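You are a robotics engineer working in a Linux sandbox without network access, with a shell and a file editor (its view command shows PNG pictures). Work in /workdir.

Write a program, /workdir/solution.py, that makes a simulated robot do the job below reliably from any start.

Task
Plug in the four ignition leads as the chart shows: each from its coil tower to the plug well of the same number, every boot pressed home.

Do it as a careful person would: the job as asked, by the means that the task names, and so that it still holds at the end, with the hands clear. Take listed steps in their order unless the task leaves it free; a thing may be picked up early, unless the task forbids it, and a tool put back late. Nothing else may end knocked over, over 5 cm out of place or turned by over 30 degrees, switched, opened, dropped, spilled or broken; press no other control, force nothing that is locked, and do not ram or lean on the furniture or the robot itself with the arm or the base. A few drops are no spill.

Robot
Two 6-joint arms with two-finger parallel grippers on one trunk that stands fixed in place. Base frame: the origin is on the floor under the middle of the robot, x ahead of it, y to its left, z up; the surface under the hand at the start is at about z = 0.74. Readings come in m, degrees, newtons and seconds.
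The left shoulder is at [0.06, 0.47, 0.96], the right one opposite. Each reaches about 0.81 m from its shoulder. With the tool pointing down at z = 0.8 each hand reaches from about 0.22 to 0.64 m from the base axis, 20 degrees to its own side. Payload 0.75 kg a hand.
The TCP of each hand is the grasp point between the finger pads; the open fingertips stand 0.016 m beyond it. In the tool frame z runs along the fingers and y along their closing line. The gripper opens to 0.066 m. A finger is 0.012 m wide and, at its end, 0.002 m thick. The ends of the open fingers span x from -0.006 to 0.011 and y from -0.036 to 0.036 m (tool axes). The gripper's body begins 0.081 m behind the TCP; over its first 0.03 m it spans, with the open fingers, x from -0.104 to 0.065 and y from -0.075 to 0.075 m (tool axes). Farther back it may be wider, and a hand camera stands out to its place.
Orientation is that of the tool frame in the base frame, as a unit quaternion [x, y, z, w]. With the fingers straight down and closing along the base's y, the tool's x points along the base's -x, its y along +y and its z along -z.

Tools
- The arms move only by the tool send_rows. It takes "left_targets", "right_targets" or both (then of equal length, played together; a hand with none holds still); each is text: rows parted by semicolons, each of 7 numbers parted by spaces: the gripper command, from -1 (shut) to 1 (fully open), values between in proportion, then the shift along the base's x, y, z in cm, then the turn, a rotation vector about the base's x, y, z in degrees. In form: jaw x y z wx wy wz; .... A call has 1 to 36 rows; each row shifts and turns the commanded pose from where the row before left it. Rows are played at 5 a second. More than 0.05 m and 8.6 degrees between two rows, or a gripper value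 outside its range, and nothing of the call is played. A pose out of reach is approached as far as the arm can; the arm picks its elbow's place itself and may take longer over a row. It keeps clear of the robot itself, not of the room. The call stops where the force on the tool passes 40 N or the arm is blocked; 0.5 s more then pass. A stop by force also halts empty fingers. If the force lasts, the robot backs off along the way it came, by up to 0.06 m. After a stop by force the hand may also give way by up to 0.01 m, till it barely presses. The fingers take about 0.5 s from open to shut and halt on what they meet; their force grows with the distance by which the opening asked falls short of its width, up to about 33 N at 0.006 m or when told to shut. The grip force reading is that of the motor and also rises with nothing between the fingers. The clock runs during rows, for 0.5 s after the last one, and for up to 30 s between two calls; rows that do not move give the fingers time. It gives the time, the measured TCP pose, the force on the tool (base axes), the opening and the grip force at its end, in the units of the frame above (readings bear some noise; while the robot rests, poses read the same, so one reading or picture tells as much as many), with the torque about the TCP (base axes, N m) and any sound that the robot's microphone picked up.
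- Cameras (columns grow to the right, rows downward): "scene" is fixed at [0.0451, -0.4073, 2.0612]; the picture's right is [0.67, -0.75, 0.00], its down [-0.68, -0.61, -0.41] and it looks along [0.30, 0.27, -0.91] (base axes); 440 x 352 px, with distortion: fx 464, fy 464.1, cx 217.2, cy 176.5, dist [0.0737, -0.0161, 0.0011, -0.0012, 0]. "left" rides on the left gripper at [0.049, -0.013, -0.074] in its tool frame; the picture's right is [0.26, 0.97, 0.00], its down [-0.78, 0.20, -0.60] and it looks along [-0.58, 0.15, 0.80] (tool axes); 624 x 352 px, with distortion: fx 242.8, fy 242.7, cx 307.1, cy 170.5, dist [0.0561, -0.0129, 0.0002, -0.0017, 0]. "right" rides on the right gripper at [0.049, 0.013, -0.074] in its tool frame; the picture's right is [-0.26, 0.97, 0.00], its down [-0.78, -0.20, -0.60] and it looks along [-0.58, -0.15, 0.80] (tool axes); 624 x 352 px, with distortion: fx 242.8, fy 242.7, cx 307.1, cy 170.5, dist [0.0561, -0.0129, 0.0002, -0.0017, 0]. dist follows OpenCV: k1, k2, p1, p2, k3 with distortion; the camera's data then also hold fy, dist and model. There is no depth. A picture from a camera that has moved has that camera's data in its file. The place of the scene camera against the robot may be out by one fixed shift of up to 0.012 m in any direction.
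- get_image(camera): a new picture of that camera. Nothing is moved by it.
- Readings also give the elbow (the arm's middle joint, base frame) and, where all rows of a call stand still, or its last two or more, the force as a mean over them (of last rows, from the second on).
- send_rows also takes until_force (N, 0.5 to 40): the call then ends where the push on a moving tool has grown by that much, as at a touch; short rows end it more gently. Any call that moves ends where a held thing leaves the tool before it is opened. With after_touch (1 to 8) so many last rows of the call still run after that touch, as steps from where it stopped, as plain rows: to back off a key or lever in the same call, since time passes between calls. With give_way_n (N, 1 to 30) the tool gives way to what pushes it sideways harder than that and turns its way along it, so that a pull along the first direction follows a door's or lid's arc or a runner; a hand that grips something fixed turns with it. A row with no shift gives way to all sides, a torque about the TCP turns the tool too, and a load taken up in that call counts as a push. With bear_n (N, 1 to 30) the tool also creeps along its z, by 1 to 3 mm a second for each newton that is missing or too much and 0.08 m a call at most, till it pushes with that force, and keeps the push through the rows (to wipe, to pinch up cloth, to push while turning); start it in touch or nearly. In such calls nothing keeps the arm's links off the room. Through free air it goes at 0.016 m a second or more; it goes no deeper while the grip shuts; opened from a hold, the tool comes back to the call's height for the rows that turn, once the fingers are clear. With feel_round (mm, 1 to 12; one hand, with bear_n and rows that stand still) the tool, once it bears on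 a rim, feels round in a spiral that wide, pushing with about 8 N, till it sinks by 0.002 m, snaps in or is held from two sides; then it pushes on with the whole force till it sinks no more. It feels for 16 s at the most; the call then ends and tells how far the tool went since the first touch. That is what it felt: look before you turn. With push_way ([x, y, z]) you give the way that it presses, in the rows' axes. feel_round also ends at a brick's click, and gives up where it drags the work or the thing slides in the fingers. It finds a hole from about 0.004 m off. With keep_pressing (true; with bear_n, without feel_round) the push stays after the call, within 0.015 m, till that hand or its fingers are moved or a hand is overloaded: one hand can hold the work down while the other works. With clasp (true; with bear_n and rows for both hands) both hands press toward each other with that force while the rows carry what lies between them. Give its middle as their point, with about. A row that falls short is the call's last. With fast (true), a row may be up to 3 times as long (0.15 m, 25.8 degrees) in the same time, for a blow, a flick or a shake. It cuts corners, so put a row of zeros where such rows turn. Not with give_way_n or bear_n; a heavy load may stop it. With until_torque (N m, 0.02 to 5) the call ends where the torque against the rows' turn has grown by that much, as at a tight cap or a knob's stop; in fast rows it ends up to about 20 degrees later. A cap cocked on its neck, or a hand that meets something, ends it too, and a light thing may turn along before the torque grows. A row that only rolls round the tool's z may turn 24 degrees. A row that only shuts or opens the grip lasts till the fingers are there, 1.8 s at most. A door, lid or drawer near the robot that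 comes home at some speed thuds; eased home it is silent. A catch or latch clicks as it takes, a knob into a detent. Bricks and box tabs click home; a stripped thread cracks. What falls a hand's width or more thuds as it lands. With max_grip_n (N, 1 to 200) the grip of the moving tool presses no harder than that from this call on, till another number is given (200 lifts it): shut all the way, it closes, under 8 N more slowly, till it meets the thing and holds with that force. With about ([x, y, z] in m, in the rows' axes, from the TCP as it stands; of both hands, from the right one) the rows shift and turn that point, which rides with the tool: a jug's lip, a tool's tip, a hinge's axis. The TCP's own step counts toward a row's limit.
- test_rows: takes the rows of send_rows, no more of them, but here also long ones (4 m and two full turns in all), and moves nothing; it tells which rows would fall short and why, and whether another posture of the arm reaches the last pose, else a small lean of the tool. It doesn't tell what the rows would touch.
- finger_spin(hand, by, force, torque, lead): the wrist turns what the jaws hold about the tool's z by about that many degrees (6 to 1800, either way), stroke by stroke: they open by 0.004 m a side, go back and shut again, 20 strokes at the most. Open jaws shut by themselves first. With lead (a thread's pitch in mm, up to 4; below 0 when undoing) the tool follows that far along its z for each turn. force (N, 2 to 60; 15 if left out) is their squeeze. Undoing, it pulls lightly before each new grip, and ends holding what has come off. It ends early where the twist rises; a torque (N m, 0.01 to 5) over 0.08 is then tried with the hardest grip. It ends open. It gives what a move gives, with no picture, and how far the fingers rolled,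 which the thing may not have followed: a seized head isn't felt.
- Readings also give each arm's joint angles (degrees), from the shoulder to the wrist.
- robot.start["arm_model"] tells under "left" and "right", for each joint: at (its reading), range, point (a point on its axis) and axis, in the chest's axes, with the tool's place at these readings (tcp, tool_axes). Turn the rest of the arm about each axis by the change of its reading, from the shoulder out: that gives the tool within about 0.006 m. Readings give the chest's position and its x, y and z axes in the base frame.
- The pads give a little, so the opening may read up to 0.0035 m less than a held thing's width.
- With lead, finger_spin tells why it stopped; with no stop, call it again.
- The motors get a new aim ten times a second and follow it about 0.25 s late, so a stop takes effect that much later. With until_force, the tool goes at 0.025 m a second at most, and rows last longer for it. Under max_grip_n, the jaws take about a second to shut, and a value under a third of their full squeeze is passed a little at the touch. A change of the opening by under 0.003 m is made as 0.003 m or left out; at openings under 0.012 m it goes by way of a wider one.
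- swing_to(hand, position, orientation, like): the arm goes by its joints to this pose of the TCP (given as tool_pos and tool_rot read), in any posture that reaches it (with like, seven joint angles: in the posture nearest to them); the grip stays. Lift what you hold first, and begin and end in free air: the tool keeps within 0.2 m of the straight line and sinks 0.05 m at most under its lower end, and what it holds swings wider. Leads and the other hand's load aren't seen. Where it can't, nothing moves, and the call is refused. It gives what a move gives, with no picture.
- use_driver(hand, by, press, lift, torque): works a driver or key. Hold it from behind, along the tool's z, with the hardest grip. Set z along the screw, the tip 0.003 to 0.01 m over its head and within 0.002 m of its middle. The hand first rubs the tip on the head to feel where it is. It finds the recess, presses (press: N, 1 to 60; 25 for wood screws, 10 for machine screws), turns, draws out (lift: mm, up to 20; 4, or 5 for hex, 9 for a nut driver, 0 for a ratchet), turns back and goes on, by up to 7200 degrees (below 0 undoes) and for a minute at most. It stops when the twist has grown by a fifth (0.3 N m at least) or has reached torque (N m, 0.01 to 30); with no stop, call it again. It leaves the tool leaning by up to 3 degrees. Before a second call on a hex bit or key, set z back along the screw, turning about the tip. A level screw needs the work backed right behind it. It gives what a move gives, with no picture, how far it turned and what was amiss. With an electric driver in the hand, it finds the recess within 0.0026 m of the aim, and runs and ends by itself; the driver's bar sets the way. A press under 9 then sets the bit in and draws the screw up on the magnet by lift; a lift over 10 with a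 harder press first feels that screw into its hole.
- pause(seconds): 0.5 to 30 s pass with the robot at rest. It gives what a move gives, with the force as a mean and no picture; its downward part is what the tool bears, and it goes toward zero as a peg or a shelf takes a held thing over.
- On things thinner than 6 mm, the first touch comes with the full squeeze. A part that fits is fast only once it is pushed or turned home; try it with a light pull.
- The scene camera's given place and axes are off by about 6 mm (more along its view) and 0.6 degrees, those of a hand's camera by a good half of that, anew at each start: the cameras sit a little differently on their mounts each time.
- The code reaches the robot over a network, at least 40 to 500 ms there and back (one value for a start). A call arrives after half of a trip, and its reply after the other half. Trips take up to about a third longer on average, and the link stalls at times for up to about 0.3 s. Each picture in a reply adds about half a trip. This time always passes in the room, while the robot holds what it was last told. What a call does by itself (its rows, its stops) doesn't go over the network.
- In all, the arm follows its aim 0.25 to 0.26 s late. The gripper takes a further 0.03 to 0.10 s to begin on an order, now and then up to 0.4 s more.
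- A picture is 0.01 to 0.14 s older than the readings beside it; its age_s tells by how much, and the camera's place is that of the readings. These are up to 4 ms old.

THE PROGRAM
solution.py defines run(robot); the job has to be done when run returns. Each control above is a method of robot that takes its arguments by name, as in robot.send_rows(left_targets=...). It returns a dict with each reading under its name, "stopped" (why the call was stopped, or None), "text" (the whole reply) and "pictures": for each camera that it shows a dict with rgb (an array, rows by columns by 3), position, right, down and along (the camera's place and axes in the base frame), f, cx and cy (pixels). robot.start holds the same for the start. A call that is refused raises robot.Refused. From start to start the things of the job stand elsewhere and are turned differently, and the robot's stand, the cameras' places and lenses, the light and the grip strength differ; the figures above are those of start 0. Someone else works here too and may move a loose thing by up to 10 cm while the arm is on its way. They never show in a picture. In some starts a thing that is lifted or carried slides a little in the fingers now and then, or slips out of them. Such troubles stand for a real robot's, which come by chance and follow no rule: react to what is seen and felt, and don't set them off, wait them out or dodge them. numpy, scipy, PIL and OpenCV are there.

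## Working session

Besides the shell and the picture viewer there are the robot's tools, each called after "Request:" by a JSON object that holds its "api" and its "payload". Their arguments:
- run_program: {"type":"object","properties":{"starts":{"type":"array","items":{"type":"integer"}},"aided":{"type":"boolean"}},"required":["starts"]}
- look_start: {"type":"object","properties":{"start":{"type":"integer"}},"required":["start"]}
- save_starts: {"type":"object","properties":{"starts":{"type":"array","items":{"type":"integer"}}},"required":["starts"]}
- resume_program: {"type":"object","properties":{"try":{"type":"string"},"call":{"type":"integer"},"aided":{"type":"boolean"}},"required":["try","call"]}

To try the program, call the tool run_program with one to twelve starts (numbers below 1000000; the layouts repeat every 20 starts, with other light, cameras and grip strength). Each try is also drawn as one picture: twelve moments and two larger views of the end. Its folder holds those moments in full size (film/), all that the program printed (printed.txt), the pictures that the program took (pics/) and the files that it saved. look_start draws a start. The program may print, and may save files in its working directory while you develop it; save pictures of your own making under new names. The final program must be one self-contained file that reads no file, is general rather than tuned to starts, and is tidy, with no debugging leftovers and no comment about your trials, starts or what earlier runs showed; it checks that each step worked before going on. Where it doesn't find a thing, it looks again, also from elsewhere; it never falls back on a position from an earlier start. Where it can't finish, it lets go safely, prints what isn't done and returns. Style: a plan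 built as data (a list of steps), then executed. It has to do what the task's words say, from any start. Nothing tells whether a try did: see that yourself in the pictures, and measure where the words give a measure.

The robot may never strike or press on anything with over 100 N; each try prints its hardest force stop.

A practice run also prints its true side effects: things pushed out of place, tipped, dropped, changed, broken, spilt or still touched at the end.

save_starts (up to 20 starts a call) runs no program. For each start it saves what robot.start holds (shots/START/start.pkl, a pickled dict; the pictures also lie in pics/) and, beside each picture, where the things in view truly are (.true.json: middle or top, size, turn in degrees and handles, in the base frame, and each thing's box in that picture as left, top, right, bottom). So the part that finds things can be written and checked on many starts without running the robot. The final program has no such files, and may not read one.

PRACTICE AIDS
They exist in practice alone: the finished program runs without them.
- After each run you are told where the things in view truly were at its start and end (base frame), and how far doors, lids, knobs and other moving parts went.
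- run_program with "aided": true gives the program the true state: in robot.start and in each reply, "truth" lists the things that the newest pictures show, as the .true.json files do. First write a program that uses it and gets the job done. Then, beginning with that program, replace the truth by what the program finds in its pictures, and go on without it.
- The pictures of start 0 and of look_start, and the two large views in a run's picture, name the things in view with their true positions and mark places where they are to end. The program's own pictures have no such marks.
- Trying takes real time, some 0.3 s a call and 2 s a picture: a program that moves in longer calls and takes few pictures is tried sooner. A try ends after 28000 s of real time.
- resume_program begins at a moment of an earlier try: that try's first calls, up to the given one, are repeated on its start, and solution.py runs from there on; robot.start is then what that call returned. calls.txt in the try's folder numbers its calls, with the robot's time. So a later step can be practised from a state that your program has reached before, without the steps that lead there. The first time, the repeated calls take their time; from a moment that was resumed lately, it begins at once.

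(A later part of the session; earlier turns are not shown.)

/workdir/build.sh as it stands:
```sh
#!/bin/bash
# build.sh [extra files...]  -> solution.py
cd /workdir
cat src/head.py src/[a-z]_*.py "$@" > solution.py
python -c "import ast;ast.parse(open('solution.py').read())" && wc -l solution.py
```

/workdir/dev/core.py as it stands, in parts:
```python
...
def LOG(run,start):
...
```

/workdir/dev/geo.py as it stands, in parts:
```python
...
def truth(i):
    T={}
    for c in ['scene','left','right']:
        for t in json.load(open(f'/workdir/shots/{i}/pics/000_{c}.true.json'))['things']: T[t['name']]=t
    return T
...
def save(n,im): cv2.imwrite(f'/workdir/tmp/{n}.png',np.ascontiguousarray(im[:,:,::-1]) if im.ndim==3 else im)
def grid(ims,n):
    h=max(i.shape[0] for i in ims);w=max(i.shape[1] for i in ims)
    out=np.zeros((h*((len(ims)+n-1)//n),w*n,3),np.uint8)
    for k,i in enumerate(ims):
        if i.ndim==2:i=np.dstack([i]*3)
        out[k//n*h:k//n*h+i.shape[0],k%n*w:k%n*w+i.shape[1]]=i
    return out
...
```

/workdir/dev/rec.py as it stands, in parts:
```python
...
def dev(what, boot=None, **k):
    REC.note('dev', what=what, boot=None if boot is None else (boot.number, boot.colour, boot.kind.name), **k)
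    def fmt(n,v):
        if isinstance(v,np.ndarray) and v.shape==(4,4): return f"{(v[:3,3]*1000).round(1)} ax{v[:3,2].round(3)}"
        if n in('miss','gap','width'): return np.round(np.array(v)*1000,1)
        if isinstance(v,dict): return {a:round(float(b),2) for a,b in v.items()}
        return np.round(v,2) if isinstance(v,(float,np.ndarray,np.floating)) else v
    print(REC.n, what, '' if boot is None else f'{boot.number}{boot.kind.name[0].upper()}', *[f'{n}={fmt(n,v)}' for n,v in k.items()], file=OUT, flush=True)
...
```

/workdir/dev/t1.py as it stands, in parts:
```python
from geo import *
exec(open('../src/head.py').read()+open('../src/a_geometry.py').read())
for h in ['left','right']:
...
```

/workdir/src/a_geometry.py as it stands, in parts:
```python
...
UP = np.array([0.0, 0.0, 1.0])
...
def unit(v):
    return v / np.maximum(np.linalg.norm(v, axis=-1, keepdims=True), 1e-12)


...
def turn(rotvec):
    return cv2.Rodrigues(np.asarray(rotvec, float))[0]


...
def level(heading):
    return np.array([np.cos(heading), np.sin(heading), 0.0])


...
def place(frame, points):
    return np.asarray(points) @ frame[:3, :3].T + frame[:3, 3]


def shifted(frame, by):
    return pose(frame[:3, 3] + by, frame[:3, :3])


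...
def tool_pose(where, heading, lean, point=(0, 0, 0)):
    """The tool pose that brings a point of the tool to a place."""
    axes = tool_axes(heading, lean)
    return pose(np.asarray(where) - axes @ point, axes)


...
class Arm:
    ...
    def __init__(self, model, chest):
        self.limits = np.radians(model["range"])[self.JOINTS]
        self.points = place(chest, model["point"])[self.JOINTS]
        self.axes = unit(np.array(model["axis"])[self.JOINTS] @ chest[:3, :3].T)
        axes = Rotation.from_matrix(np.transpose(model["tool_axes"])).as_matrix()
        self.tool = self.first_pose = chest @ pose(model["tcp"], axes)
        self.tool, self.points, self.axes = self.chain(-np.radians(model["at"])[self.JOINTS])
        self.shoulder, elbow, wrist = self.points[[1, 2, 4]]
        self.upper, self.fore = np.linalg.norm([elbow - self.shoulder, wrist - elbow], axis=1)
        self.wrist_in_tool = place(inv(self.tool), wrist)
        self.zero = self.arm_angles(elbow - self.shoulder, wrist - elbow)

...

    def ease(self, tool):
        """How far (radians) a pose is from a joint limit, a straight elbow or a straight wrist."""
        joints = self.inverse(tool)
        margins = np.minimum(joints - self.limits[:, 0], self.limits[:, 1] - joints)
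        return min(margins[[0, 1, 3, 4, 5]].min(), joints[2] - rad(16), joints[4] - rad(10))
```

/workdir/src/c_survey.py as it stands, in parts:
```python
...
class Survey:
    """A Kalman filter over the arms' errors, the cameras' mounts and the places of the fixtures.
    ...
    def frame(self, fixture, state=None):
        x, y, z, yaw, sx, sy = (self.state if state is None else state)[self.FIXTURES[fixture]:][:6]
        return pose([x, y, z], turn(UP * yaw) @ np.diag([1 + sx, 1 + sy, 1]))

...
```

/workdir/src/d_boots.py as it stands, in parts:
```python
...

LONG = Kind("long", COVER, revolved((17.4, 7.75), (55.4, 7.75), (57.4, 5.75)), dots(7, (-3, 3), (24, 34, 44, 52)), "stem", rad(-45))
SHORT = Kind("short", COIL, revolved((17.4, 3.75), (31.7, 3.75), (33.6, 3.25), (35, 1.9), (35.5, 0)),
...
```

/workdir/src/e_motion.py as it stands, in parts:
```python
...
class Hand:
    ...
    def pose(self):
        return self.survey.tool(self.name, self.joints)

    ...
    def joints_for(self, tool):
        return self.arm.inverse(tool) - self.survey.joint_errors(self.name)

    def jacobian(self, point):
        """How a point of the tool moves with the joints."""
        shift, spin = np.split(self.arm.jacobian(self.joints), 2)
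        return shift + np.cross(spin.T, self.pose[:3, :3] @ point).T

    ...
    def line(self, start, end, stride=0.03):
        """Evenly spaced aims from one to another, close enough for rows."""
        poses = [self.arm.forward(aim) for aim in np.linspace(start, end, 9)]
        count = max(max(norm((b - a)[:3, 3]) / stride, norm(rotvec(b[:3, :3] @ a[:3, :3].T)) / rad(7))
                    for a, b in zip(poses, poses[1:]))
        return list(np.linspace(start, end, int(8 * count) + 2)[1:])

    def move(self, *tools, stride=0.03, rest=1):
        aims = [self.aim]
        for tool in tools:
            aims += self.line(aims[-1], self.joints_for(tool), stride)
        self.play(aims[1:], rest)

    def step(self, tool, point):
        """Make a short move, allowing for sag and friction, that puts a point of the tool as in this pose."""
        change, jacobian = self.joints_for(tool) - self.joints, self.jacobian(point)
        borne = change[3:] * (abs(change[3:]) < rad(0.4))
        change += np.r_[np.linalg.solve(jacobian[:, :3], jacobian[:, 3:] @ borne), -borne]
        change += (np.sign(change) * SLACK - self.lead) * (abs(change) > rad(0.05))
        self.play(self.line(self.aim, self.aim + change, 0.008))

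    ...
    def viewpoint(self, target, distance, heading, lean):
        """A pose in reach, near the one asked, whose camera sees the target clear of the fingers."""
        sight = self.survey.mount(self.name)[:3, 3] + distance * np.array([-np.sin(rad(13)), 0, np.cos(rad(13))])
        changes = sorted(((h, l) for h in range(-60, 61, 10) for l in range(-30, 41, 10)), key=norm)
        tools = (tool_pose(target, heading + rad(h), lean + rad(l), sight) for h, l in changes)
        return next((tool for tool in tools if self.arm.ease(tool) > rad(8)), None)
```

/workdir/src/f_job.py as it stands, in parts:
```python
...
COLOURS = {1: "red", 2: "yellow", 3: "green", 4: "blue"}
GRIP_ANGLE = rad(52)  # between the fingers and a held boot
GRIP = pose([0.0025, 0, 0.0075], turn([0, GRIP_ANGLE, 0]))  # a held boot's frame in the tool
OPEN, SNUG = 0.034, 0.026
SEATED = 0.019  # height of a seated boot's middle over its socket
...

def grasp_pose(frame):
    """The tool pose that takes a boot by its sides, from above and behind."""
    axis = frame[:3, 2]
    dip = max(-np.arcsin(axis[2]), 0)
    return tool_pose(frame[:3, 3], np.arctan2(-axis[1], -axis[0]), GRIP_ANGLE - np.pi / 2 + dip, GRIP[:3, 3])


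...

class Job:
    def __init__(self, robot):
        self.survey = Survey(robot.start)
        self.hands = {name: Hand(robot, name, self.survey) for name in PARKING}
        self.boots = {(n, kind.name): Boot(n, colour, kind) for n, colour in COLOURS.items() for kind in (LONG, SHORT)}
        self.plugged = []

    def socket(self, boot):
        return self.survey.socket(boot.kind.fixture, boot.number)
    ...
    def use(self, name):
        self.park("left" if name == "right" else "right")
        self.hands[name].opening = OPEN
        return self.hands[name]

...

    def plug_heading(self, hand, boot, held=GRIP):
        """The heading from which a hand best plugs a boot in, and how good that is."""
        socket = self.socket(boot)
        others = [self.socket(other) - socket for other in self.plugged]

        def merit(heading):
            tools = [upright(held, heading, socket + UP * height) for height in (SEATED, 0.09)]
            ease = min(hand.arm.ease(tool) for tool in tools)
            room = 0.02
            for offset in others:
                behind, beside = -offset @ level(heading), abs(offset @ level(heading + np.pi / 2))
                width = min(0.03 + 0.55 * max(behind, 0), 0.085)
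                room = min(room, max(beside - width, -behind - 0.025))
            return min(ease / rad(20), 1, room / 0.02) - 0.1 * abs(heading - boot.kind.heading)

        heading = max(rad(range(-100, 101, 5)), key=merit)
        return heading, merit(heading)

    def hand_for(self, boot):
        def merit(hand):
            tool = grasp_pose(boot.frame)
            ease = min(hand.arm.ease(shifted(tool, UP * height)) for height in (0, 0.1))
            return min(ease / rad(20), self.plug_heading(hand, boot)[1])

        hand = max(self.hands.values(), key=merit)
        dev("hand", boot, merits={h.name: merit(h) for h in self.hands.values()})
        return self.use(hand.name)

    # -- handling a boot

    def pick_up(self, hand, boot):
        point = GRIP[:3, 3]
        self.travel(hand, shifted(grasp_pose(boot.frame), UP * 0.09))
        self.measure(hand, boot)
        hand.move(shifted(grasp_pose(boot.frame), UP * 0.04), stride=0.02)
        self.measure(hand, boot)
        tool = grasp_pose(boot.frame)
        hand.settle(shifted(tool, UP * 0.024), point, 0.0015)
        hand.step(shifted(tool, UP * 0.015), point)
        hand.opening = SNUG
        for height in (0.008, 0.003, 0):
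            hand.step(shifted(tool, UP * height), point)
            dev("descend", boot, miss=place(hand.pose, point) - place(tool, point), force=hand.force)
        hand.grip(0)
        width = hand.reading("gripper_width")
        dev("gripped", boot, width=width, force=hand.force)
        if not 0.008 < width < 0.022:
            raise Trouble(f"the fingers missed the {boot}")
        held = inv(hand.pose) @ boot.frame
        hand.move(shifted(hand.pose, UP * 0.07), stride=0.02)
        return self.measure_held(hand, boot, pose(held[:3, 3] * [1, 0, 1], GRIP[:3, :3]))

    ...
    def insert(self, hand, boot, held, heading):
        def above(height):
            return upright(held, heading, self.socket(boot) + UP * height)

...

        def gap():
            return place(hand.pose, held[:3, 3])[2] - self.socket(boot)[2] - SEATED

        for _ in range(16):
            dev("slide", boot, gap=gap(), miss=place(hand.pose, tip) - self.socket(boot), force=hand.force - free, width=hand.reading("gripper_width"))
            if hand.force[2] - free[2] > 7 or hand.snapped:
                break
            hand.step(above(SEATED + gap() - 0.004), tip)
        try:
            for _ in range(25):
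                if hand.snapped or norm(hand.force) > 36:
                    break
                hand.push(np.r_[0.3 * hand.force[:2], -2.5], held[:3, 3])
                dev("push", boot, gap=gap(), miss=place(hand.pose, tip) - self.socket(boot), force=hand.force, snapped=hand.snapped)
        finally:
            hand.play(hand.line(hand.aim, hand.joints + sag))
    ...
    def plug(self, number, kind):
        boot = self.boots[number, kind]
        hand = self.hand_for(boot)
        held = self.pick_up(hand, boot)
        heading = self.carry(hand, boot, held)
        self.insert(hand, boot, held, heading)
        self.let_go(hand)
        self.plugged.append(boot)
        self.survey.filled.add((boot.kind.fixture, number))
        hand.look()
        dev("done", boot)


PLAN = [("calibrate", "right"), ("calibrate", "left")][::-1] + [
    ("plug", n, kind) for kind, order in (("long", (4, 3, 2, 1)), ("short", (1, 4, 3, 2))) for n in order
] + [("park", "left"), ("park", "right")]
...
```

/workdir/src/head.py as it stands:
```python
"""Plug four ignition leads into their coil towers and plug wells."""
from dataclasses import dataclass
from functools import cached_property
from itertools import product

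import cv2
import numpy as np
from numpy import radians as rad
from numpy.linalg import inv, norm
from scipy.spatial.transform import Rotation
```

```bash
cd /workdir/dev && python - <<'E'
from core import *
for i in range(20):
    T=truth(i);print(i,' '.join(f"{c[0]}:{T.get(c+' long boot',{'centre':[0]})['centre'][0]:.2f}/{T.get(c+' short boot',{'centre':[0]})['centre'][0]:.2f}" for c in ('red','green','blue','yellow')),end=' | ' if i%2==0 else '\n')
E
cd .. && python - <<'E'
def sub(f,a,b):
    s=open(f).read(); assert a in s,(f,a); open(f,'w').write(s.replace(a,b))
f='src/a_geometry.py'
s=open(f).read();i=s.index("\n    def ease(self");open(f,'w').write(s[:i]+"\n")
sub(f,'''        self.limits = np.radians(model["range"])[self.JOINTS]
''','''        self.low, self.high = np.radians(model["range"])[self.JOINTS].T
        self.low[[2, 4]] = rad(12), rad(6)  # elbow and wrist stay bent
''')
f='src/e_motion.py'
sub(f,'''    def jacobian(self, point):''','''    def ease(self, tool):
        """How far (radians) a pose is from the limits of the joints."""
        joints = self.joints_for(tool)
        return min((joints - self.arm.low).min(), (self.arm.high - joints).min())

    def jacobian(self, point):''')
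sub(f,'''        aims = [self.aim]
        for tool in tools:
            aims += self.line(aims[-1], self.joints_for(tool), stride)
''','''        """Go through these poses, or as near to them as the joints allow."""
        aims = [self.aim]
        for tool in tools:
            aim = np.clip(self.joints_for(tool), self.arm.low + rad(2), self.arm.high - rad(2))
            aims += self.line(aims[-1], aim, stride)
''')
sub(f,"self.arm.ease(tool) > rad(8)","self.ease(tool) > rad(8)")
f='src/f_job.py'
sub(f,'''GRIP_ANGLE = rad(52)  # between the fingers and a held boot
GRIP = pose([0.0025, 0, 0.0075], turn([0, GRIP_ANGLE, 0]))  # a held boot's frame in the tool
''','''GRIP_POINT = np.array([0.0025, 0, 0.0075])  # where a held boot's middle sits in the tool
GRIP_ANGLES = rad([52, 46, 60, 68, 76])  # between the fingers and a held boot, the handiest first
''')
s=open(f).read();i=s.index("def grasp_pose");j=s.index("class Job")
open(f,'w').write(s[:i]+'''def held_at(angle, point=GRIP_POINT):
    """The frame in the tool of a boot that is held at an angle to the fingers."""
    return pose(point, turn([0, angle, 0]))


def grasp_pose(frame, angle):
    """The tool pose that takes a boot by its sides, from above and behind."""
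    axis = frame[:3, 2]
    dip = max(-np.arcsin(axis[2]), 0)
    return tool_pose(frame[:3, 3], np.arctan2(-axis[1], -axis[0]), angle - np.pi / 2 + dip, GRIP_POINT)


def upright(held, heading, middle):
    """The tool pose that holds a boot tip down with its middle at a place."""
    down = -held[:3, 2]
    ahead = unit(UP - down * down[2])
    axes = np.column_stack([level(heading), level(heading + np.pi / 2), UP]) @ np.array([ahead, np.cross(down, ahead), down])
    return pose(middle - axes @ held[:3, 3], axes)


'''+s[j:])
sub(f,"def plug_heading(self, hand, boot, held=GRIP):","def plug_heading(self, hand, boot, held):")
sub(f,"ease = min(hand.arm.ease(tool) for tool in tools)","ease = min(hand.ease(tool) for tool in tools)")
sub(f,"return min(ease / rad(20), 1, room / 0.02) - 0.1 * abs(heading - boot.kind.heading)","return min(ease / rad(15), 1, room / 0.02) - 0.1 * abs(heading - boot.kind.heading)")
s=open(f).read();i=s.index("    def hand_for");j=s.index("    # -- handling a boot")
open(f,'w').write(s[:i]+'''    def hand_for(self, boot):
        """The hand and the angle of grip that best pick a boot up and plug it in."""
        def merit(hand, angle):
            tool = grasp_pose(boot.frame, angle)
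            ease = min(hand.ease(shifted(tool, UP * height)) for height in (0, 0.03))
            return min(ease / rad(12), self.plug_heading(hand, boot, held_at(angle))[1]) - abs(angle - GRIP_ANGLES[0])

        hand, angle = max(product(self.hands.values(), GRIP_ANGLES), key=lambda choice: merit(*choice))
        dev("hand", boot, hand=hand.name, angle=np.degrees(angle), merit=merit(hand, angle))
        return self.use(hand.name), angle

'''+s[j:])
sub(f,"def pick_up(self, hand, boot):\n        point = GRIP[:3, 3]","def pick_up(self, hand, boot, angle):\n        point = GRIP_POINT")
s=open(f).read();open(f,'w').write(s.replace("grasp_pose(boot.frame)","grasp_pose(boot.frame, angle)"))
sub(f,"pose(held[:3, 3] * [1, 0, 1], GRIP[:3, :3])","held_at(angle, held[:3, 3] * [1, 0, 1])")
sub(f,'''        hand = self.hand_for(boot)
        held = self.pick_up(hand, boot)''','''        hand, angle = self.hand_for(boot)
        held = self.pick_up(hand, boot, angle)''')
sub(f,'''("plug", n, kind) for kind, order in (("long", (4, 3, 2, 1)), ("short", (1, 4, 3, 2))) for n in order''','''("plug", n, kind) for n in (1, 3, 4, 2) for kind in ("long", "short")''')
sub(f,"rad(-45))" if False else "hand.step(above(SEATED + gap() - 0.004), tip)","hand.step(above(SEATED + gap() - 0.005), tip)")
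f='src/d_boots.py'
sub(f,'"stem", rad(-45))','"stem", rad(-20))')
E
./build.sh dev/rec.py
```

```text
0 r:0.45/0.45 g:0.43/0.42 b:0.35/0.35 y:0.30/0.33 | 1 r:0.41/0.40 g:0.43/0.47 b:0.35/0.34 y:0.30/0.38
2 r:0.44/0.38 g:0.47/0.45 b:0.37/0.36 y:0.31/0.32 | 3 r:0.40/0.42 g:0.38/0.38 b:0.31/0.30 y:0.27/0.31
4 r:0.40/0.39 g:0.46/0.43 b:0.34/0.36 y:0.30/0.31 | 5 r:0.32/0.33 g:0.40/0.40 b:0.37/0.41 y:0.28/0.26
6 r:0.42/0.36 g:0.44/0.42 b:0.36/0.35 y:0.34/0.30 | 7 r:0.45/0.39 g:0.45/0.43 b:0.35/0.37 y:0.31/0.31
8 r:0.46/0.40 g:0.47/0.44 b:0.35/0.34 y:0.30/0.32 | 9 r:0.41/0.41 g:0.37/0.38 b:0.31/0.32 y:0.27/0.28
10 r:0.38/0.48 g:0.46/0.44 b:0.35/0.35 y:0.29/0.31 | 11 r:0.38/0.42 g:0.43/0.37 b:0.30/0.32 y:0.26/0.26
12 r:0.38/0.38 g:0.44/0.43 b:0.36/0.36 y:0.32/0.30 | 13 r:0.42/0.36 g:0.42/0.45 b:0.36/0.36 y:0.32/0.30
14 r:0.40/0.36 g:0.41/0.40 b:0.32/0.32 y:0.26/0.30 | 15 r:0.32/0.34 g:0.40/0.39 b:0.30/0.31 y:0.28/0.26
16 r:0.38/0.35 g:0.40/0.39 b:0.31/0.31 y:0.31/0.26 | 17 r:0.32/0.33 g:0.40/0.41 b:0.28/0.29 y:0.26/0.28
18 r:0.38/0.40 g:0.42/0.45 b:0.34/0.35 y:0.29/0.29 | 19 r:0.39/0.38 g:0.41/0.41 b:0.32/0.32 y:0.28/0.27
1064 solution.py
```

Request:
{"api": "run_program", "payload": {"starts": [0], "aided": true}}

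```text
start 0: the program ran to its end; ended at 159 s after 119 calls; force stops 0; side effects: il lead coil is still touched; picture: runs/013_start0/film.png
truly, at the start (base frame, m): red ignition lead middle [0.449, -0.093, 0.744]; red long boot middle [0.447, 0.248, 0.75], turned -91.0 degrees; red short boot middle [0.45, -0.422, 0.75], turned 91.0 degrees; yellow ignition lead middle [0.317, -0.123, 0.744]; yellow long boot middle [0.304, 0.197, 0.75], turned -84.0 degrees; yellow short boot middle [0.33, -0.432, 0.75], turned -134.0 degrees; green ignition lead middle [0.425, -0.096, 0.745]; green long boot middle [0.43, 0.145, 0.75], turned -92.0 degrees; green short boot middle [0.42, -0.325, 0.75], turned -101.0 degrees; blue ignition lead middle [0.349, -0.139, 0.745]; blue long boot middle [0.35, 0.087, 0.75], turned -93.0 degrees; blue short boot middle [0.347, -0.353, 0.75], turned 83.0 degrees
truly, at the end (base frame, m): red ignition lead middle [0.595, -0.073, 0.965]; red long boot middle [0.565, 0.135, 0.805], turned -11.0 degrees; red short boot middle [0.591, -0.273, 0.838], turned 135.0 degrees; yellow ignition lead middle [0.317, -0.123, 0.744]; yellow long boot middle [0.304, 0.197, 0.75], turned -84.0 degrees; green ignition lead middle [0.425, -0.096, 0.745]; green long boot middle [0.43, 0.145, 0.75], turned -93.0 degrees; green short boot middle [0.422, -0.325, 0.75], turned 147.0 degrees; blue ignition lead middle [0.349, -0.139, 0.745]; blue long boot middle [0.35, 0.087, 0.75], turned -93.0 degrees; blue short boot middle [0.347, -0.353, 0.75], turned 83.0 degrees; lead chart middle [0.853, -0.021, 0.873], turned -104.0 degrees
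Traceback (most recent call last):
  File "solution.py", line 1062, in run
    try: _run(REC)
         ~~~~^^^^^
  File "solution.py", line 1025, in run
    getattr(job, step)(*arguments)
    ~~~~~~~~~~~~~~~~~~^^^^^^^^^^^^
  File "solution.py", line 1009, in plug
    self.insert(hand, boot, held, heading)
    ~~~~~~~~~~~^^^^^^^^^^^^^^^^^^^^^^^^^^^
  File "solution.py", line 997, in insert
    raise Trouble(f"the {boot} did not snap in")
<run_path>.Trouble: the short boot 1 (red) did not snap in
```

```bash
cd /workdir && cut -c1-170 runs/013_start0/dev.txt | head -70; python - <<'E'
import sys;sys.path.insert(0,'dev')
from geo import *
fs=sorted(glob.glob('runs/013_start0/pics/*.png'))[-6:];print(fs)
save('a',grid([cv2.imread(f)[:,100:520,::-1] for f in fs],3))
E
```

```text
28 hand 1L hand=left angle=52.0 merit=0.98
31 measure 1L score=1.0 quality=0.95 frame=[454.8 237.8 751.9] ax[-0.014  1.    -0.011]
33 measure 1L score=1.0 quality=0.95 frame=[454.9 238.1 751.7] ax[-0.013  1.    -0.013]
37 descend 1L miss=[-0.5 -0.3  7. ] force=[-6.4  5.4  3.4]
38 descend 1L miss=[-0.   0.6  3.1] force=[ 0.9 -1.3  1.5]
39 descend 1L miss=[-0.5  0.7 -0.2] force=[-5.1  5.3  3.5]
40 gripped 1L width=12.9 force=[-7.3  6.   4.8]
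42 held 1L score=0.8399999737739563 quality=1.0 frame=[449.3 240.3 810.9] ax[-0.02  1.   -0.  ] held=[ 1.3 -0.1  8.1] ax[ 0.789 -0.     0.615] rings=0
42 carry 1L heading=-10.0 merit=0.98
44 held 1L score=0.8399999737739563 quality=0.99 frame=[570.3 144.  883.2] ax[-0.006  0.011 -1.   ] held=[ 1.3 -0.1  8. ] ax[0.791 0.007 0.612] rings=0
46 held 1L score=1.0 quality=0.99 frame=[574.3 141.2 873.4] ax[-0.006 -0.004 -1.   ] held=[ 1.3 -0.1  8. ] ax[0.791 0.005 0.611] rings=0
50 held 1L score=1.0 quality=0.96 frame=[573.4 140.5 864. ] ax[-0.005  0.005 -1.   ] held=[ 1.6 -0.2  7.7] ax[0.795 0.003 0.606] rings=0
56 slide 1L gap=39.7 miss=[-0.4 -0.3  1.3] force=[0. 0. 0.] width=19.7
57 slide 1L gap=38.8 miss=[ 1.8 -0.9  0.4] force=[ 4.5 -3.8  1.5] width=19.7
58 slide 1L gap=36.3 miss=[-0.1 -0.2 -2.1] force=[ 1.1 -0.2  5.3] width=19.7
59 slide 1L gap=36.1 miss=[ 0.8 -0.5 -2.3] force=[-1.9 -0.6  8.9] width=19.9
60 push 1L gap=36.0 miss=[ 0.7 -0.5 -2.4] force=[-4.2  2.4 13.8] snapped=False
61 push 1L gap=25.4 miss=[ -2.3   0.6 -13. ] force=[ 6.5 -5.4  3.9] snapped=False
62 push 1L gap=22.1 miss=[ -2.1   0.6 -16.3] force=[ 5.9 -3.6  6.4] snapped=False
63 push 1L gap=17.9 miss=[ -2.8   1.1 -20.4] force=[ 3.9 -2.5  8.2] snapped=False
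64 push 1L gap=16.6 miss=[ -3.2   1.2 -21.7] force=[ 5.3 -3.   8.9] snapped=False
65 push 1L gap=15.9 miss=[ -3.3   1.1 -22.5] force=[ 5.8 -4.  10.6] snapped=False
66 push 1L gap=14.5 miss=[ -2.9   0.8 -23.8] force=[ 2.8 -2.6 16.7] snapped=False
67 push 1L gap=14.2 miss=[ -3.    0.9 -24.2] force=[ 5.3 -2.5 15.1] snapped=False
68 push 1L gap=12.8 miss=[ -3.4   1.2 -25.5] force=[ 4.3 -0.2 17. ] snapped=False
69 push 1L gap=11.9 miss=[ -3.5   1.2 -26.5] force=[ 7.7 -4.8 17.4] snapped=False
70 push 1L gap=11.2 miss=[ -3.8   1.  -27.2] force=[ 6.2 -1.6 17.8] snapped=False
71 push 1L gap=10.6 miss=[ -3.7   1.3 -27.7] force=[ 4.1 -2.6 20.9] snapped=False
72 push 1L gap=7.7 miss=[ -3.6   1.5 -30.6] force=[ 6.9 -3.  21.2] snapped=False
73 push 1L gap=5.5 miss=[ -3.8   1.1 -32.8] force=[ 6.7 -5.4 23.6] snapped=False
74 push 1L gap=4.0 miss=[ -4.5   1.4 -34.4] force=[ 7.6 -4.1 22.6] snapped=False
75 push 1L gap=1.7 miss=[ -4.2   1.2 -36.6] force=[ 8.5 -7.3 23.9] snapped=False
76 push 1L gap=-0.7 miss=[ -4.4   1.3 -39. ] force=[10.5 -4.1 22.7] snapped=True
80 done 1L
80 hand 1S hand=right angle=52.0 merit=1.0
83 measure 1S score=0.66 quality=0.85 frame=[ 450.  -366.6  756.1] ax[-0.198 -0.98   0.007]
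85 measure 1S score=0.66 quality=0.96 frame=[ 449.5 -366.1  755.7] ax[-0.194 -0.981 -0.005]
90 descend 1S miss=[0.8 0.1 9.1] force=[-0.2  0.5  3.4]
91 descend 1S miss=[0.6 0.6 3.8] force=[-1.2 -1.3  2.3]
92 descend 1S miss=[-0.7  0.6 -1.4] force=[-5.5 -3.3  3.1]
93 gripped 1S width=12.9 force=[-4.6 -1.6  3.6]
95 held 1S score=0.8399999737739563 quality=1.0 frame=[ 444.4 -370.4  815.7] ax[-0.197 -0.979  0.047] held=[ 3.3  0.1 10.6] ax[ 0.814 -0.001  0.581] rings=0
95 carry 1S heading=45.0 merit=1.0
97 held 1S score=1.0 quality=1.0 frame=[ 597.9 -267.7  866.1] ax[-0.023  0.006 -1.   ] held=[ 3.1  0.1 10.7] ax[0.818 0.001 0.575] rings=3
100 held 1S score=1.0 quality=1.0 frame=[ 603.1 -268.3  855.5] ax[ 0.002 -0.003 -1.   ] held=[ 3.1  0.1 10.7] ax[0.82  0.002 0.573] rings=4
102 held 1S score=1.0 quality=0.97 frame=[ 601.  -267.4  848.5] ax[ 0.005 -0.007 -1.   ] held=[ 3.1  0.2 10.6] ax[0.819 0.002 0.574] rings=4
107 slide 1S gap=18.7 miss=[-0.3  0.5  2.2] force=[0. 0. 0.] width=19.7
108 slide 1S gap=17.2 miss=[1.4 1.2 0.7] force=[-1.3  0.2  5. ] width=19.7
109 slide 1S gap=16.2 miss=[ 1.3  1.2 -0.3] force=[-2.  -1.2 11.3] width=19.7
110 push 1S gap=16.3 miss=[ 1.5  1.1 -0.2] force=[-0.9 -0.8 10. ] snapped=False
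111 push 1S gap=16.5 miss=[ 1.6  1.1 -0. ] force=[-2.3 -0.2 14. ] snapped=False
112 push 1S gap=16.8 miss=[1.6 1.1 0.3] force=[-1.   1.6 16.1] snapped=False
113 push 1S gap=16.7 miss=[1.3 0.9 0.2] force=[ 4.2  1.6 18.9] snapped=False
114 push 1S gap=16.7 miss=[1.3 0.9 0.2] force=[ 0.1 -1.1 23.7] snapped=False
115 push 1S gap=16.8 miss=[1.3 0.8 0.3] force=[ 2.8  0.  25.9] snapped=False
116 push 1S gap=16.7 miss=[1.2 0.8 0.2] force=[-0.6 -1.1 32.1] snapped=False
117 push 1S gap=16.9 miss=[1.2 0.8 0.4] force=[ 0.  -0.2 34.6] snapped=False
118 push 1S gap=16.7 miss=[1.4 0.5 0.2] force=[-4.3 -0.6 37.2] snapped=False
Traceback (most recent call last):
  File "solution.py", line 1062, in run
    try: _run(REC)
         ~~~~^^^^^
  File "solution.py", line 1025, in run
    getattr(job, step)(*arguments)
    ~~~~~~~~~~~~~~~~~~^^^^^^^^^^^^
  File "solution.py", line 1009, in plug
    self.insert(hand, boot, held, heading)
    ~~~~~~~~~~~^^^^^^^^^^^^^^^^^^^^^^^^^^^
  File "solution.py", line 997, in insert
    raise Trouble(f"the {boot} did not snap in")
['runs/013_start0/pics/101_right.png', 'runs/013_start0/pics/104_right.png', 'runs/013_start0/pics/115_right.png', 'runs/013_start0/pics/118_right.png', 'runs/013_start0/pics/121_right.png', 'runs/013_start0/pics/123_right.png']
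```

View /workdir/tmp/a.png

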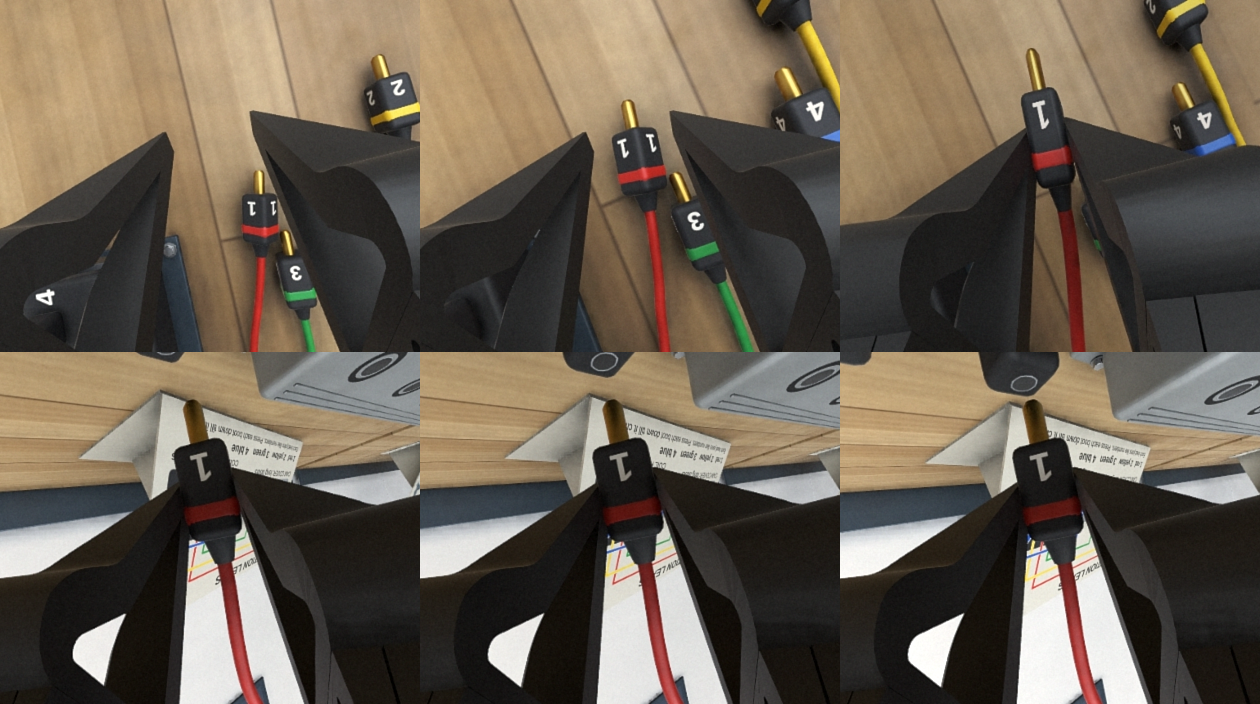

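```bash
cd /workdir/dev && cat > t6.py <<'E'
from core import *
import sys
log=LOG(int(sys.argv[1]),int(sys.argv[2]));lo,hi=int(sys.argv[3]),int(sys.argv[4]);prev=None
np.set_printoptions(precision=2,suppress=True,linewidth=200,formatter={'float':lambda v:f'{v:5.2f}'})
for k,a,r in log:
    if r and 'n' in r: n=r['n']; t=r.get('t'); rows=list(a.values())[0].count(';')+1
    if k=='aim':
        if prev is not None and lo<=n<=hi: print(n,rows,f'{t:.1f}','da',np.degrees(a['aim']-prev['aim']),'dq',np.degrees(a['joints']-prev['joints']),'lag',np.degrees(a['aim']-a['joints']))
        prev=a
E
python t6.py 13 0 43 59; python t6.py 13 0 96 109;python t6.py 12 0 42 66
```

```text
43 30 78.1 da [-1.85 -15.27 23.35 -44.65 -66.67 130.82] dq [-1.73 -17.54 25.11 -46.37 -68.38 131.35] lag [ 0.18  0.86 -1.41  0.51  0.74  0.04]
45 2 79.4 da [ 0.32  1.89 -0.90 -3.50  0.00  4.83] dq [-0.03  1.92 -1.05 -2.31 -0.19  3.64] lag [ 0.53  0.83 -1.27 -0.67  0.93  1.23]
47 2 80.7 da [ 0.16  0.98  0.92 -3.60  0.00  3.77] dq [ 0.02  0.76  0.56 -4.71 -0.35  4.96] lag [ 0.67  1.06 -0.92  0.44  1.28  0.04]
48 1 81.5 da [ 0.21  0.27 -0.80  1.55  1.00 -1.63] dq [ 0.28  0.51 -0.24  1.31  0.96 -1.31] lag [ 0.60  0.82 -1.48  0.68  1.33 -0.27]
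49 2 82.6 da [ 0.06 -1.14 -0.20  0.00  0.00  0.00] dq [ 0.13  0.02 -0.40  0.19  0.18 -0.37] lag [ 0.53 -0.34 -1.28  0.49  1.15  0.10]
51 3 84.1 da [-0.42  1.25  1.12 -3.29 -1.10  3.32] dq [-0.01  0.20  0.36 -3.32 -0.99  3.67] lag [ 0.13  0.72 -0.52  0.52  1.04 -0.25]
52 1 84.9 da [-0.29 -0.02  0.32  0.91  0.00 -1.23] dq [-0.40  0.04  0.42  1.02 -0.06 -1.69] lag [ 0.24  0.66 -0.62  0.40  1.10  0.20]
53 3 86.2 da [ 0.33 -1.05 -0.62 -1.00  0.00  1.34] dq [ 0.18 -0.03  0.04 -1.11 -0.03  1.85] lag [ 0.39 -0.36 -1.28  0.51  1.13 -0.31]
54 2 87.2 da [ 0.05  1.05 -0.24  0.99  0.86 -1.39] dq [ 0.03 -0.01 -0.04  0.63  0.67 -1.27] lag [ 0.42  0.70 -1.49  0.87  1.32 -0.43]
55 1 88.0 da [ 0.13  0.14 -0.32  0.00  0.00  0.00] dq [ 0.28  0.07 -0.13 -0.08  0.36  0.15] lag [ 0.26  0.77 -1.67  0.95  0.96 -0.58]
56 1 88.9 da [-0.49  0.00 -0.08  0.00 -1.05  0.00] dq [-0.37  0.01 -0.11  0.56 -1.05 -0.66] lag [ 0.14  0.76 -1.65  0.39  0.95  0.07]
57 2 89.9 da [-0.00  0.58  0.76 -2.67  0.00  3.09] dq [-0.04  0.26  0.25 -3.18 -0.02  3.83] lag [ 0.18  1.08 -1.13  0.91  0.97 -0.67]
58 1 90.8 da [ 0.04  0.41 -0.02  1.16  0.00 -1.37] dq [ 0.08  0.13 -0.00  1.08  0.01 -1.66] lag [ 0.14  1.36 -1.15  0.99  0.96 -0.38]
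59 1 91.6 da [-0.02  0.60  0.00 -1.54  0.00  1.99] dq [ 0.04  0.11  0.14 -1.69  0.01  1.42] lag [ 0.07  1.84 -1.29  1.13  0.94  0.20]
96 28 138.0 da [-18.14 -7.01 12.29 118.21 -55.13 -72.98] dq [-18.13 -8.47 13.04 115.57 -54.53 -70.07] lag [ 0.39  0.31 -0.27  1.79 -1.37 -1.58]
98 2 139.5 da [ 0.29  1.52  0.73  5.99 -1.19 -6.60] dq [ 0.10  1.66  0.07  5.81 -1.11 -6.28] lag [ 0.58  0.17  0.40  1.97 -1.45 -1.90]
99 2 140.7 da [ 0.17 -1.13  0.07  0.00  0.00  0.00] dq [ 0.11  0.03  0.04  0.31 -0.04 -0.35] lag [ 0.64 -0.99  0.43  1.66 -1.41 -1.55]
101 3 142.3 da [ 0.08  1.93  0.31  2.61  0.00 -2.82] dq [ 0.22  0.62  0.44  2.29 -0.16 -2.79] lag [ 0.50  0.31  0.30  1.98 -1.24 -1.57]
103 1 143.6 da [-0.31  0.76 -0.64  1.26  0.00 -1.05] dq [ 0.05  0.88  0.09  1.58 -0.15 -1.44] lag [ 0.14  0.20 -0.43  1.66 -1.09 -1.18]
104 1 144.4 da [-0.23 -0.04 -0.16  0.00  0.93  0.00] dq [-0.13  0.04 -0.18  0.10  0.52  0.11] lag [ 0.04  0.12 -0.40  1.56 -0.68 -1.29]
105 2 145.5 da [-0.10 -1.03 -0.05 -0.86  0.00  0.00] dq [-0.31  0.03 -0.01 -0.49  0.25 -0.41] lag [ 0.25 -0.94 -0.44  1.18 -0.94 -0.88]
106 1 146.3 da [ 0.34 -0.03 -0.11  0.00  0.00  1.13] dq [ 0.03  0.02  0.04  0.19  0.03  1.11] lag [ 0.56 -0.99 -0.60  0.99 -0.97 -0.85]
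107 1 147.1 da [ 0.06 -0.04 -0.12  0.00  0.00 -0.85] dq [ 0.15 -0.10 -0.17 -0.49 -0.08 -0.29] lag [ 0.47 -0.94 -0.55  1.49 -0.89 -1.41]
108 3 148.4 da [-0.02  1.65  0.61  2.04  0.00 -1.50] dq [-0.04  0.45  0.03  2.29  0.32 -1.98] lag [ 0.49  0.26  0.03  1.23 -1.20 -0.93]
109 1 149.5 da [ 0.08  0.35  0.14  0.00 -0.86  0.00] dq [ 0.11  0.07 -0.03  0.04 -0.38  0.64] lag [ 0.46  0.54  0.20  1.19 -1.69 -1.57]
42 24 75.5 da [-7.91 -2.13 -2.69 -99.26 15.01 -24.59] dq [-8.09 -3.90 -1.01 -97.53 14.18 -26.01] lag [ 0.05  0.44 -1.69  0.83  0.83 -1.01]
44 1 76.8 da [-0.03  1.34 -1.36  0.00  0.00  0.00] dq [ 0.05  1.37 -1.61 -0.04  0.05 -0.31] lag [-0.03  0.41 -1.43  0.87  0.77 -0.70]
45 1 77.7 da [-0.08 -0.04  0.83  0.00  0.00  1.11] dq [-0.01  0.07  0.06  0.21 -0.02  0.81] lag [-0.10  0.30 -0.67  0.67  0.80 -0.41]
46 2 78.7 da [-0.12 -1.11  0.21  0.00  0.00  0.00] dq [-0.16  0.10 -0.02  0.47  0.10 -0.63] lag [-0.05 -0.90 -0.44  0.19  0.70  0.22]
48 3 80.2 da [ 0.50  1.72  0.59 -2.13 -0.43  2.32] dq [ 0.45  0.46  0.47 -2.12 -0.02  2.86] lag [-0.00  0.36 -0.33  0.18  0.28 -0.32]
49 1 81.0 da [-0.43  0.27  0.11  0.00 -0.42 -0.98] dq [-0.33 -0.03  0.92 -0.21 -0.76 -0.70] lag [-0.11  0.66 -1.14  0.39  0.63 -0.61]
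50 1 81.9 da [ 0.34  0.17 -1.08  0.00  0.00  0.00] dq [-0.10  0.23 -0.39 -0.39 -0.21 -0.05] lag [ 0.34  0.60 -1.82  0.77  0.84 -0.56]
51 1 82.7 da [ 0.25  0.09 -0.45  1.02  0.99  0.00] dq [ 0.30  0.03 -0.36  1.17  0.57 -0.18] lag [ 0.28  0.66 -1.91  0.63  1.26 -0.37]
52 1 83.6 da [-0.04  0.08 -0.13 -1.02  0.00  0.00] dq [ 0.09  0.19 -0.36 -1.16  0.49  0.59] lag [ 0.15  0.56 -1.68  0.76  0.77 -0.96]
53 1 84.4 da [-0.36 -1.16  0.87  1.01 -0.94  0.00] dq [-0.06 -0.05  0.23  0.90 -0.68 -0.28] lag [-0.15 -0.56 -1.03  0.88  0.50 -0.68]
54 1 85.2 da [-0.19 -0.19  0.09  0.00  0.00  0.00] dq [-0.27  0.06 -0.06  0.24  0.09 -0.23] lag [-0.07 -0.80 -0.88  0.63  0.41 -0.44]
55 1 86.1 da [ 0.41 -0.16  0.15 -1.01  0.00  0.00] dq [ 0.20 -0.03  0.35 -0.76 -0.12  0.04] lag [ 0.15 -0.93 -1.08  0.38  0.53 -0.48]
57 2 87.5 da [-0.29  1.28 -0.76  0.00  0.00  1.20] dq [ 0.08  0.00 -0.02 -0.50 -0.10  1.52] lag [-0.23  0.35 -1.82  0.88  0.64 -0.80]
58 1 88.4 da [-0.06  0.26  0.01  0.00  0.00 -1.20] dq [-0.06 -0.07  0.06  0.06 -0.16 -1.06] lag [-0.23  0.68 -1.87  0.82  0.80 -0.94]
59 1 89.2 da [-0.04  0.28  0.00  0.00  0.00  0.00] dq [ 0.00  0.25 -0.07 -0.12  0.08  0.25] lag [-0.28  0.70 -1.80  0.93  0.72 -1.20]
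60 1 90.0 da [-0.03  0.41 -0.05  0.00  0.00  0.92] dq [-0.02  0.48  0.01 -0.07 -0.01  0.51] lag [-0.29  0.63 -1.86  1.00  0.73 -0.79]
61 1 90.9 da [-0.03  0.53 -0.27  0.00  0.00  0.69] dq [-0.06  0.34 -0.09  0.11 -0.06  0.77] lag [-0.26  0.83 -2.04  0.89  0.79 -0.87]
62 1 92.0 da [ 0.36  0.63 -0.20 -0.69  0.00  0.00] dq [ 0.10  0.81 -0.61 -0.25  0.21 -0.77] lag [-0.00  0.65 -1.63  0.45  0.58 -0.10]
63 2 93.1 da [-0.33  0.06  1.33 -0.85 -0.82  1.75] dq [-0.06 -0.07  1.09 -1.17 -0.84  2.18] lag [-0.27  0.77 -1.39  0.78  0.60 -0.54]
64 1 93.9 da [ 0.01  0.61 -0.95  0.00  0.00  0.00] dq [-0.04  0.30 -0.18 -0.01 -0.18 -0.14] lag [-0.22  1.08 -2.16  0.79  0.79 -0.40]
65 1 94.8 da [-0.01  0.49 -0.21  0.00  0.00  0.55] dq [ 0.07  0.63 -0.49 -0.09  0.26 -0.06] lag [-0.30  0.95 -1.88  0.88  0.53  0.20]
66 1 95.6 da [-0.06  0.20  0.97 -0.48 -0.52  1.08] dq [ 0.00  0.40 -0.08 -0.18  0.03  0.65] lag [-0.37  0.74 -0.82  0.58 -0.02  0.64]
```

```bash
cd /workdir/dev && cat > t7.py <<'E'
from core import *
import sys
def fitK(run,st,lo,hi):
    log=LOG(run,st);sv=Survey(log[0][2]);X=[];Y=[]
    for k,a,r in log:
        if r and 'n' in r: n=r['n']
        if k=='aim' and lo<=n<=hi:
            X.append(a['aim']-a['joints']);Y.append(-sv.arms[a['hand']].jacobian(a['joints']).T@a['wrench'])
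    X=np.array(X);Y=np.array(Y)
    print('K',[round(np.polyfit(X[:,j],Y[:,j],1)[0]) for j in range(6)],'range',np.degrees(np.ptp(X,axis=0)).round(1),'corr',[round(np.corrcoef(X[:,j],Y[:,j])[0,1],2) for j in range(6)],'sag',np.degrees([np.polyfit(Y[:,j],X[:,j],1)[1] for j in range(6)]).round(2))
    return X,Y
if __name__=='__main__':
    fitK(13,0,44,77);X,Y=fitK(13,0,97,119);fitK(12,0,43,76)
    for x,y in zip(X,Y): print(np.degrees(x).round(2),y.round(2))
E
python t7.py
```

```text
K [86, 222, 297, 36, 44, 2] range [0.7 4.9 2.8 4.5 0.6 3.6] corr [np.float64(0.57), np.float64(0.99), np.float64(0.97), np.float64(0.92), np.float64(0.37), np.float64(0.41)] sag [ 0.34  0.51 -1.25  0.75  1.06 -0.72]
K [91, 253, 291, 61, 102, -1] range [0.6 5.3 2.9 3.2 2.5 1.2] corr [np.float64(0.55), np.float64(0.99), np.float64(0.97), np.float64(0.92), np.float64(0.96), np.float64(-0.08)] sag [ 0.4  -0.29 -0.09  1.47 -1.16 -1.34]
K [53, 217, 239, 65, -13, 6] range [0.8 4.4 2.5 3.7 1.3 1.8] corr [np.float64(0.27), np.float64(0.95), np.float64(0.89), np.float64(0.95), np.float64(-0.06), np.float64(0.59)] sag [-0.05  0.24 -1.36  0.83  0.59 -0.41]
[ 0.58  0.17  0.4   1.97 -1.45 -1.9 ] [-0.36  1.19  0.6  -0.01 -0.43  0.11]
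[ 0.64 -0.99  0.43  1.66 -1.41 -1.55] [ 0.34 -1.04  0.54 -0.06  0.35  0.06]
[ 0.5   0.31  0.3   1.98 -1.24 -1.57] [ 0.61  1.45  1.24 -0.21  0.02  0.05]
[ 0.14  0.2  -0.43  1.66 -1.09 -1.18] [-0.7   1.2  -0.74  0.25 -0.56  0.06]
[ 0.04  0.12 -0.4   1.56 -0.68 -1.29] [-0.72  0.83 -0.84  0.27 -0.39  0.04]
[ 0.25 -0.94 -0.44  1.18 -0.94 -0.88] [ 0.41 -1.5  -0.53  0.16  0.62  0.03]
[ 0.56 -0.99 -0.6   0.99 -0.97 -0.85] [ 0.58 -2.33 -1.25  0.26  0.54 -0.01]
[ 0.47 -0.94 -0.55  1.49 -0.89 -1.41] [ 0.31 -1.86 -1.2   0.32  0.5   0.05]
[ 0.49  0.26  0.03  1.23 -1.2  -0.93] [-0.23  0.82  0.14  0.07 -0.28  0.09]
[ 0.46  0.54  0.2   1.19 -1.69 -1.57] [ 0.27  4.3   2.04 -0.49 -0.97 -0.03]
[ 0.33  1.01  0.53  0.93 -1.74 -1.7 ] [ 0.06  5.54  3.15 -0.7  -1.12 -0.01]
[ 0.29  1.42  0.81  0.61 -1.99 -1.46] [-0.58  7.54  4.01 -0.78 -1.6   0.05]
[ 0.37  1.89  1.06  0.15 -2.17 -1.07] [-0.95  9.07  5.44 -1.24 -1.75 -0.02]
[ 0.58  2.34  1.38  0.47 -2.18 -1.55] [-0.19 11.34  8.21 -1.82 -1.96  0.05]
[ 0.55  2.72  1.44  0.13 -2.41 -1.11] [ 0.38 13.53  8.38 -1.89 -2.35  0.03]
[ 0.44  3.14  1.67 -0.2  -2.64 -1.13] [ 0.27 14.96  9.95 -2.08 -2.42  0.12]
[ 0.28  3.53  1.75 -0.68 -2.77 -1.16] [ 0.16 18.19 11.07 -2.46 -3.26  0.04]
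[ 0.2   3.95  2.1  -0.6  -2.99 -1.54] [-0.14 19.71 12.22 -2.73 -3.48  0.04]
[ 0.2   4.33  2.33 -0.97 -3.17 -1.33] [-0.77 20.65 11.66 -2.56 -3.9   0.06]
[ 0.33 -0.59 -0.04  2.19 -1.11 -2.07] [-0.15 -1.1  -0.62  0.15  0.25  0.04]
```

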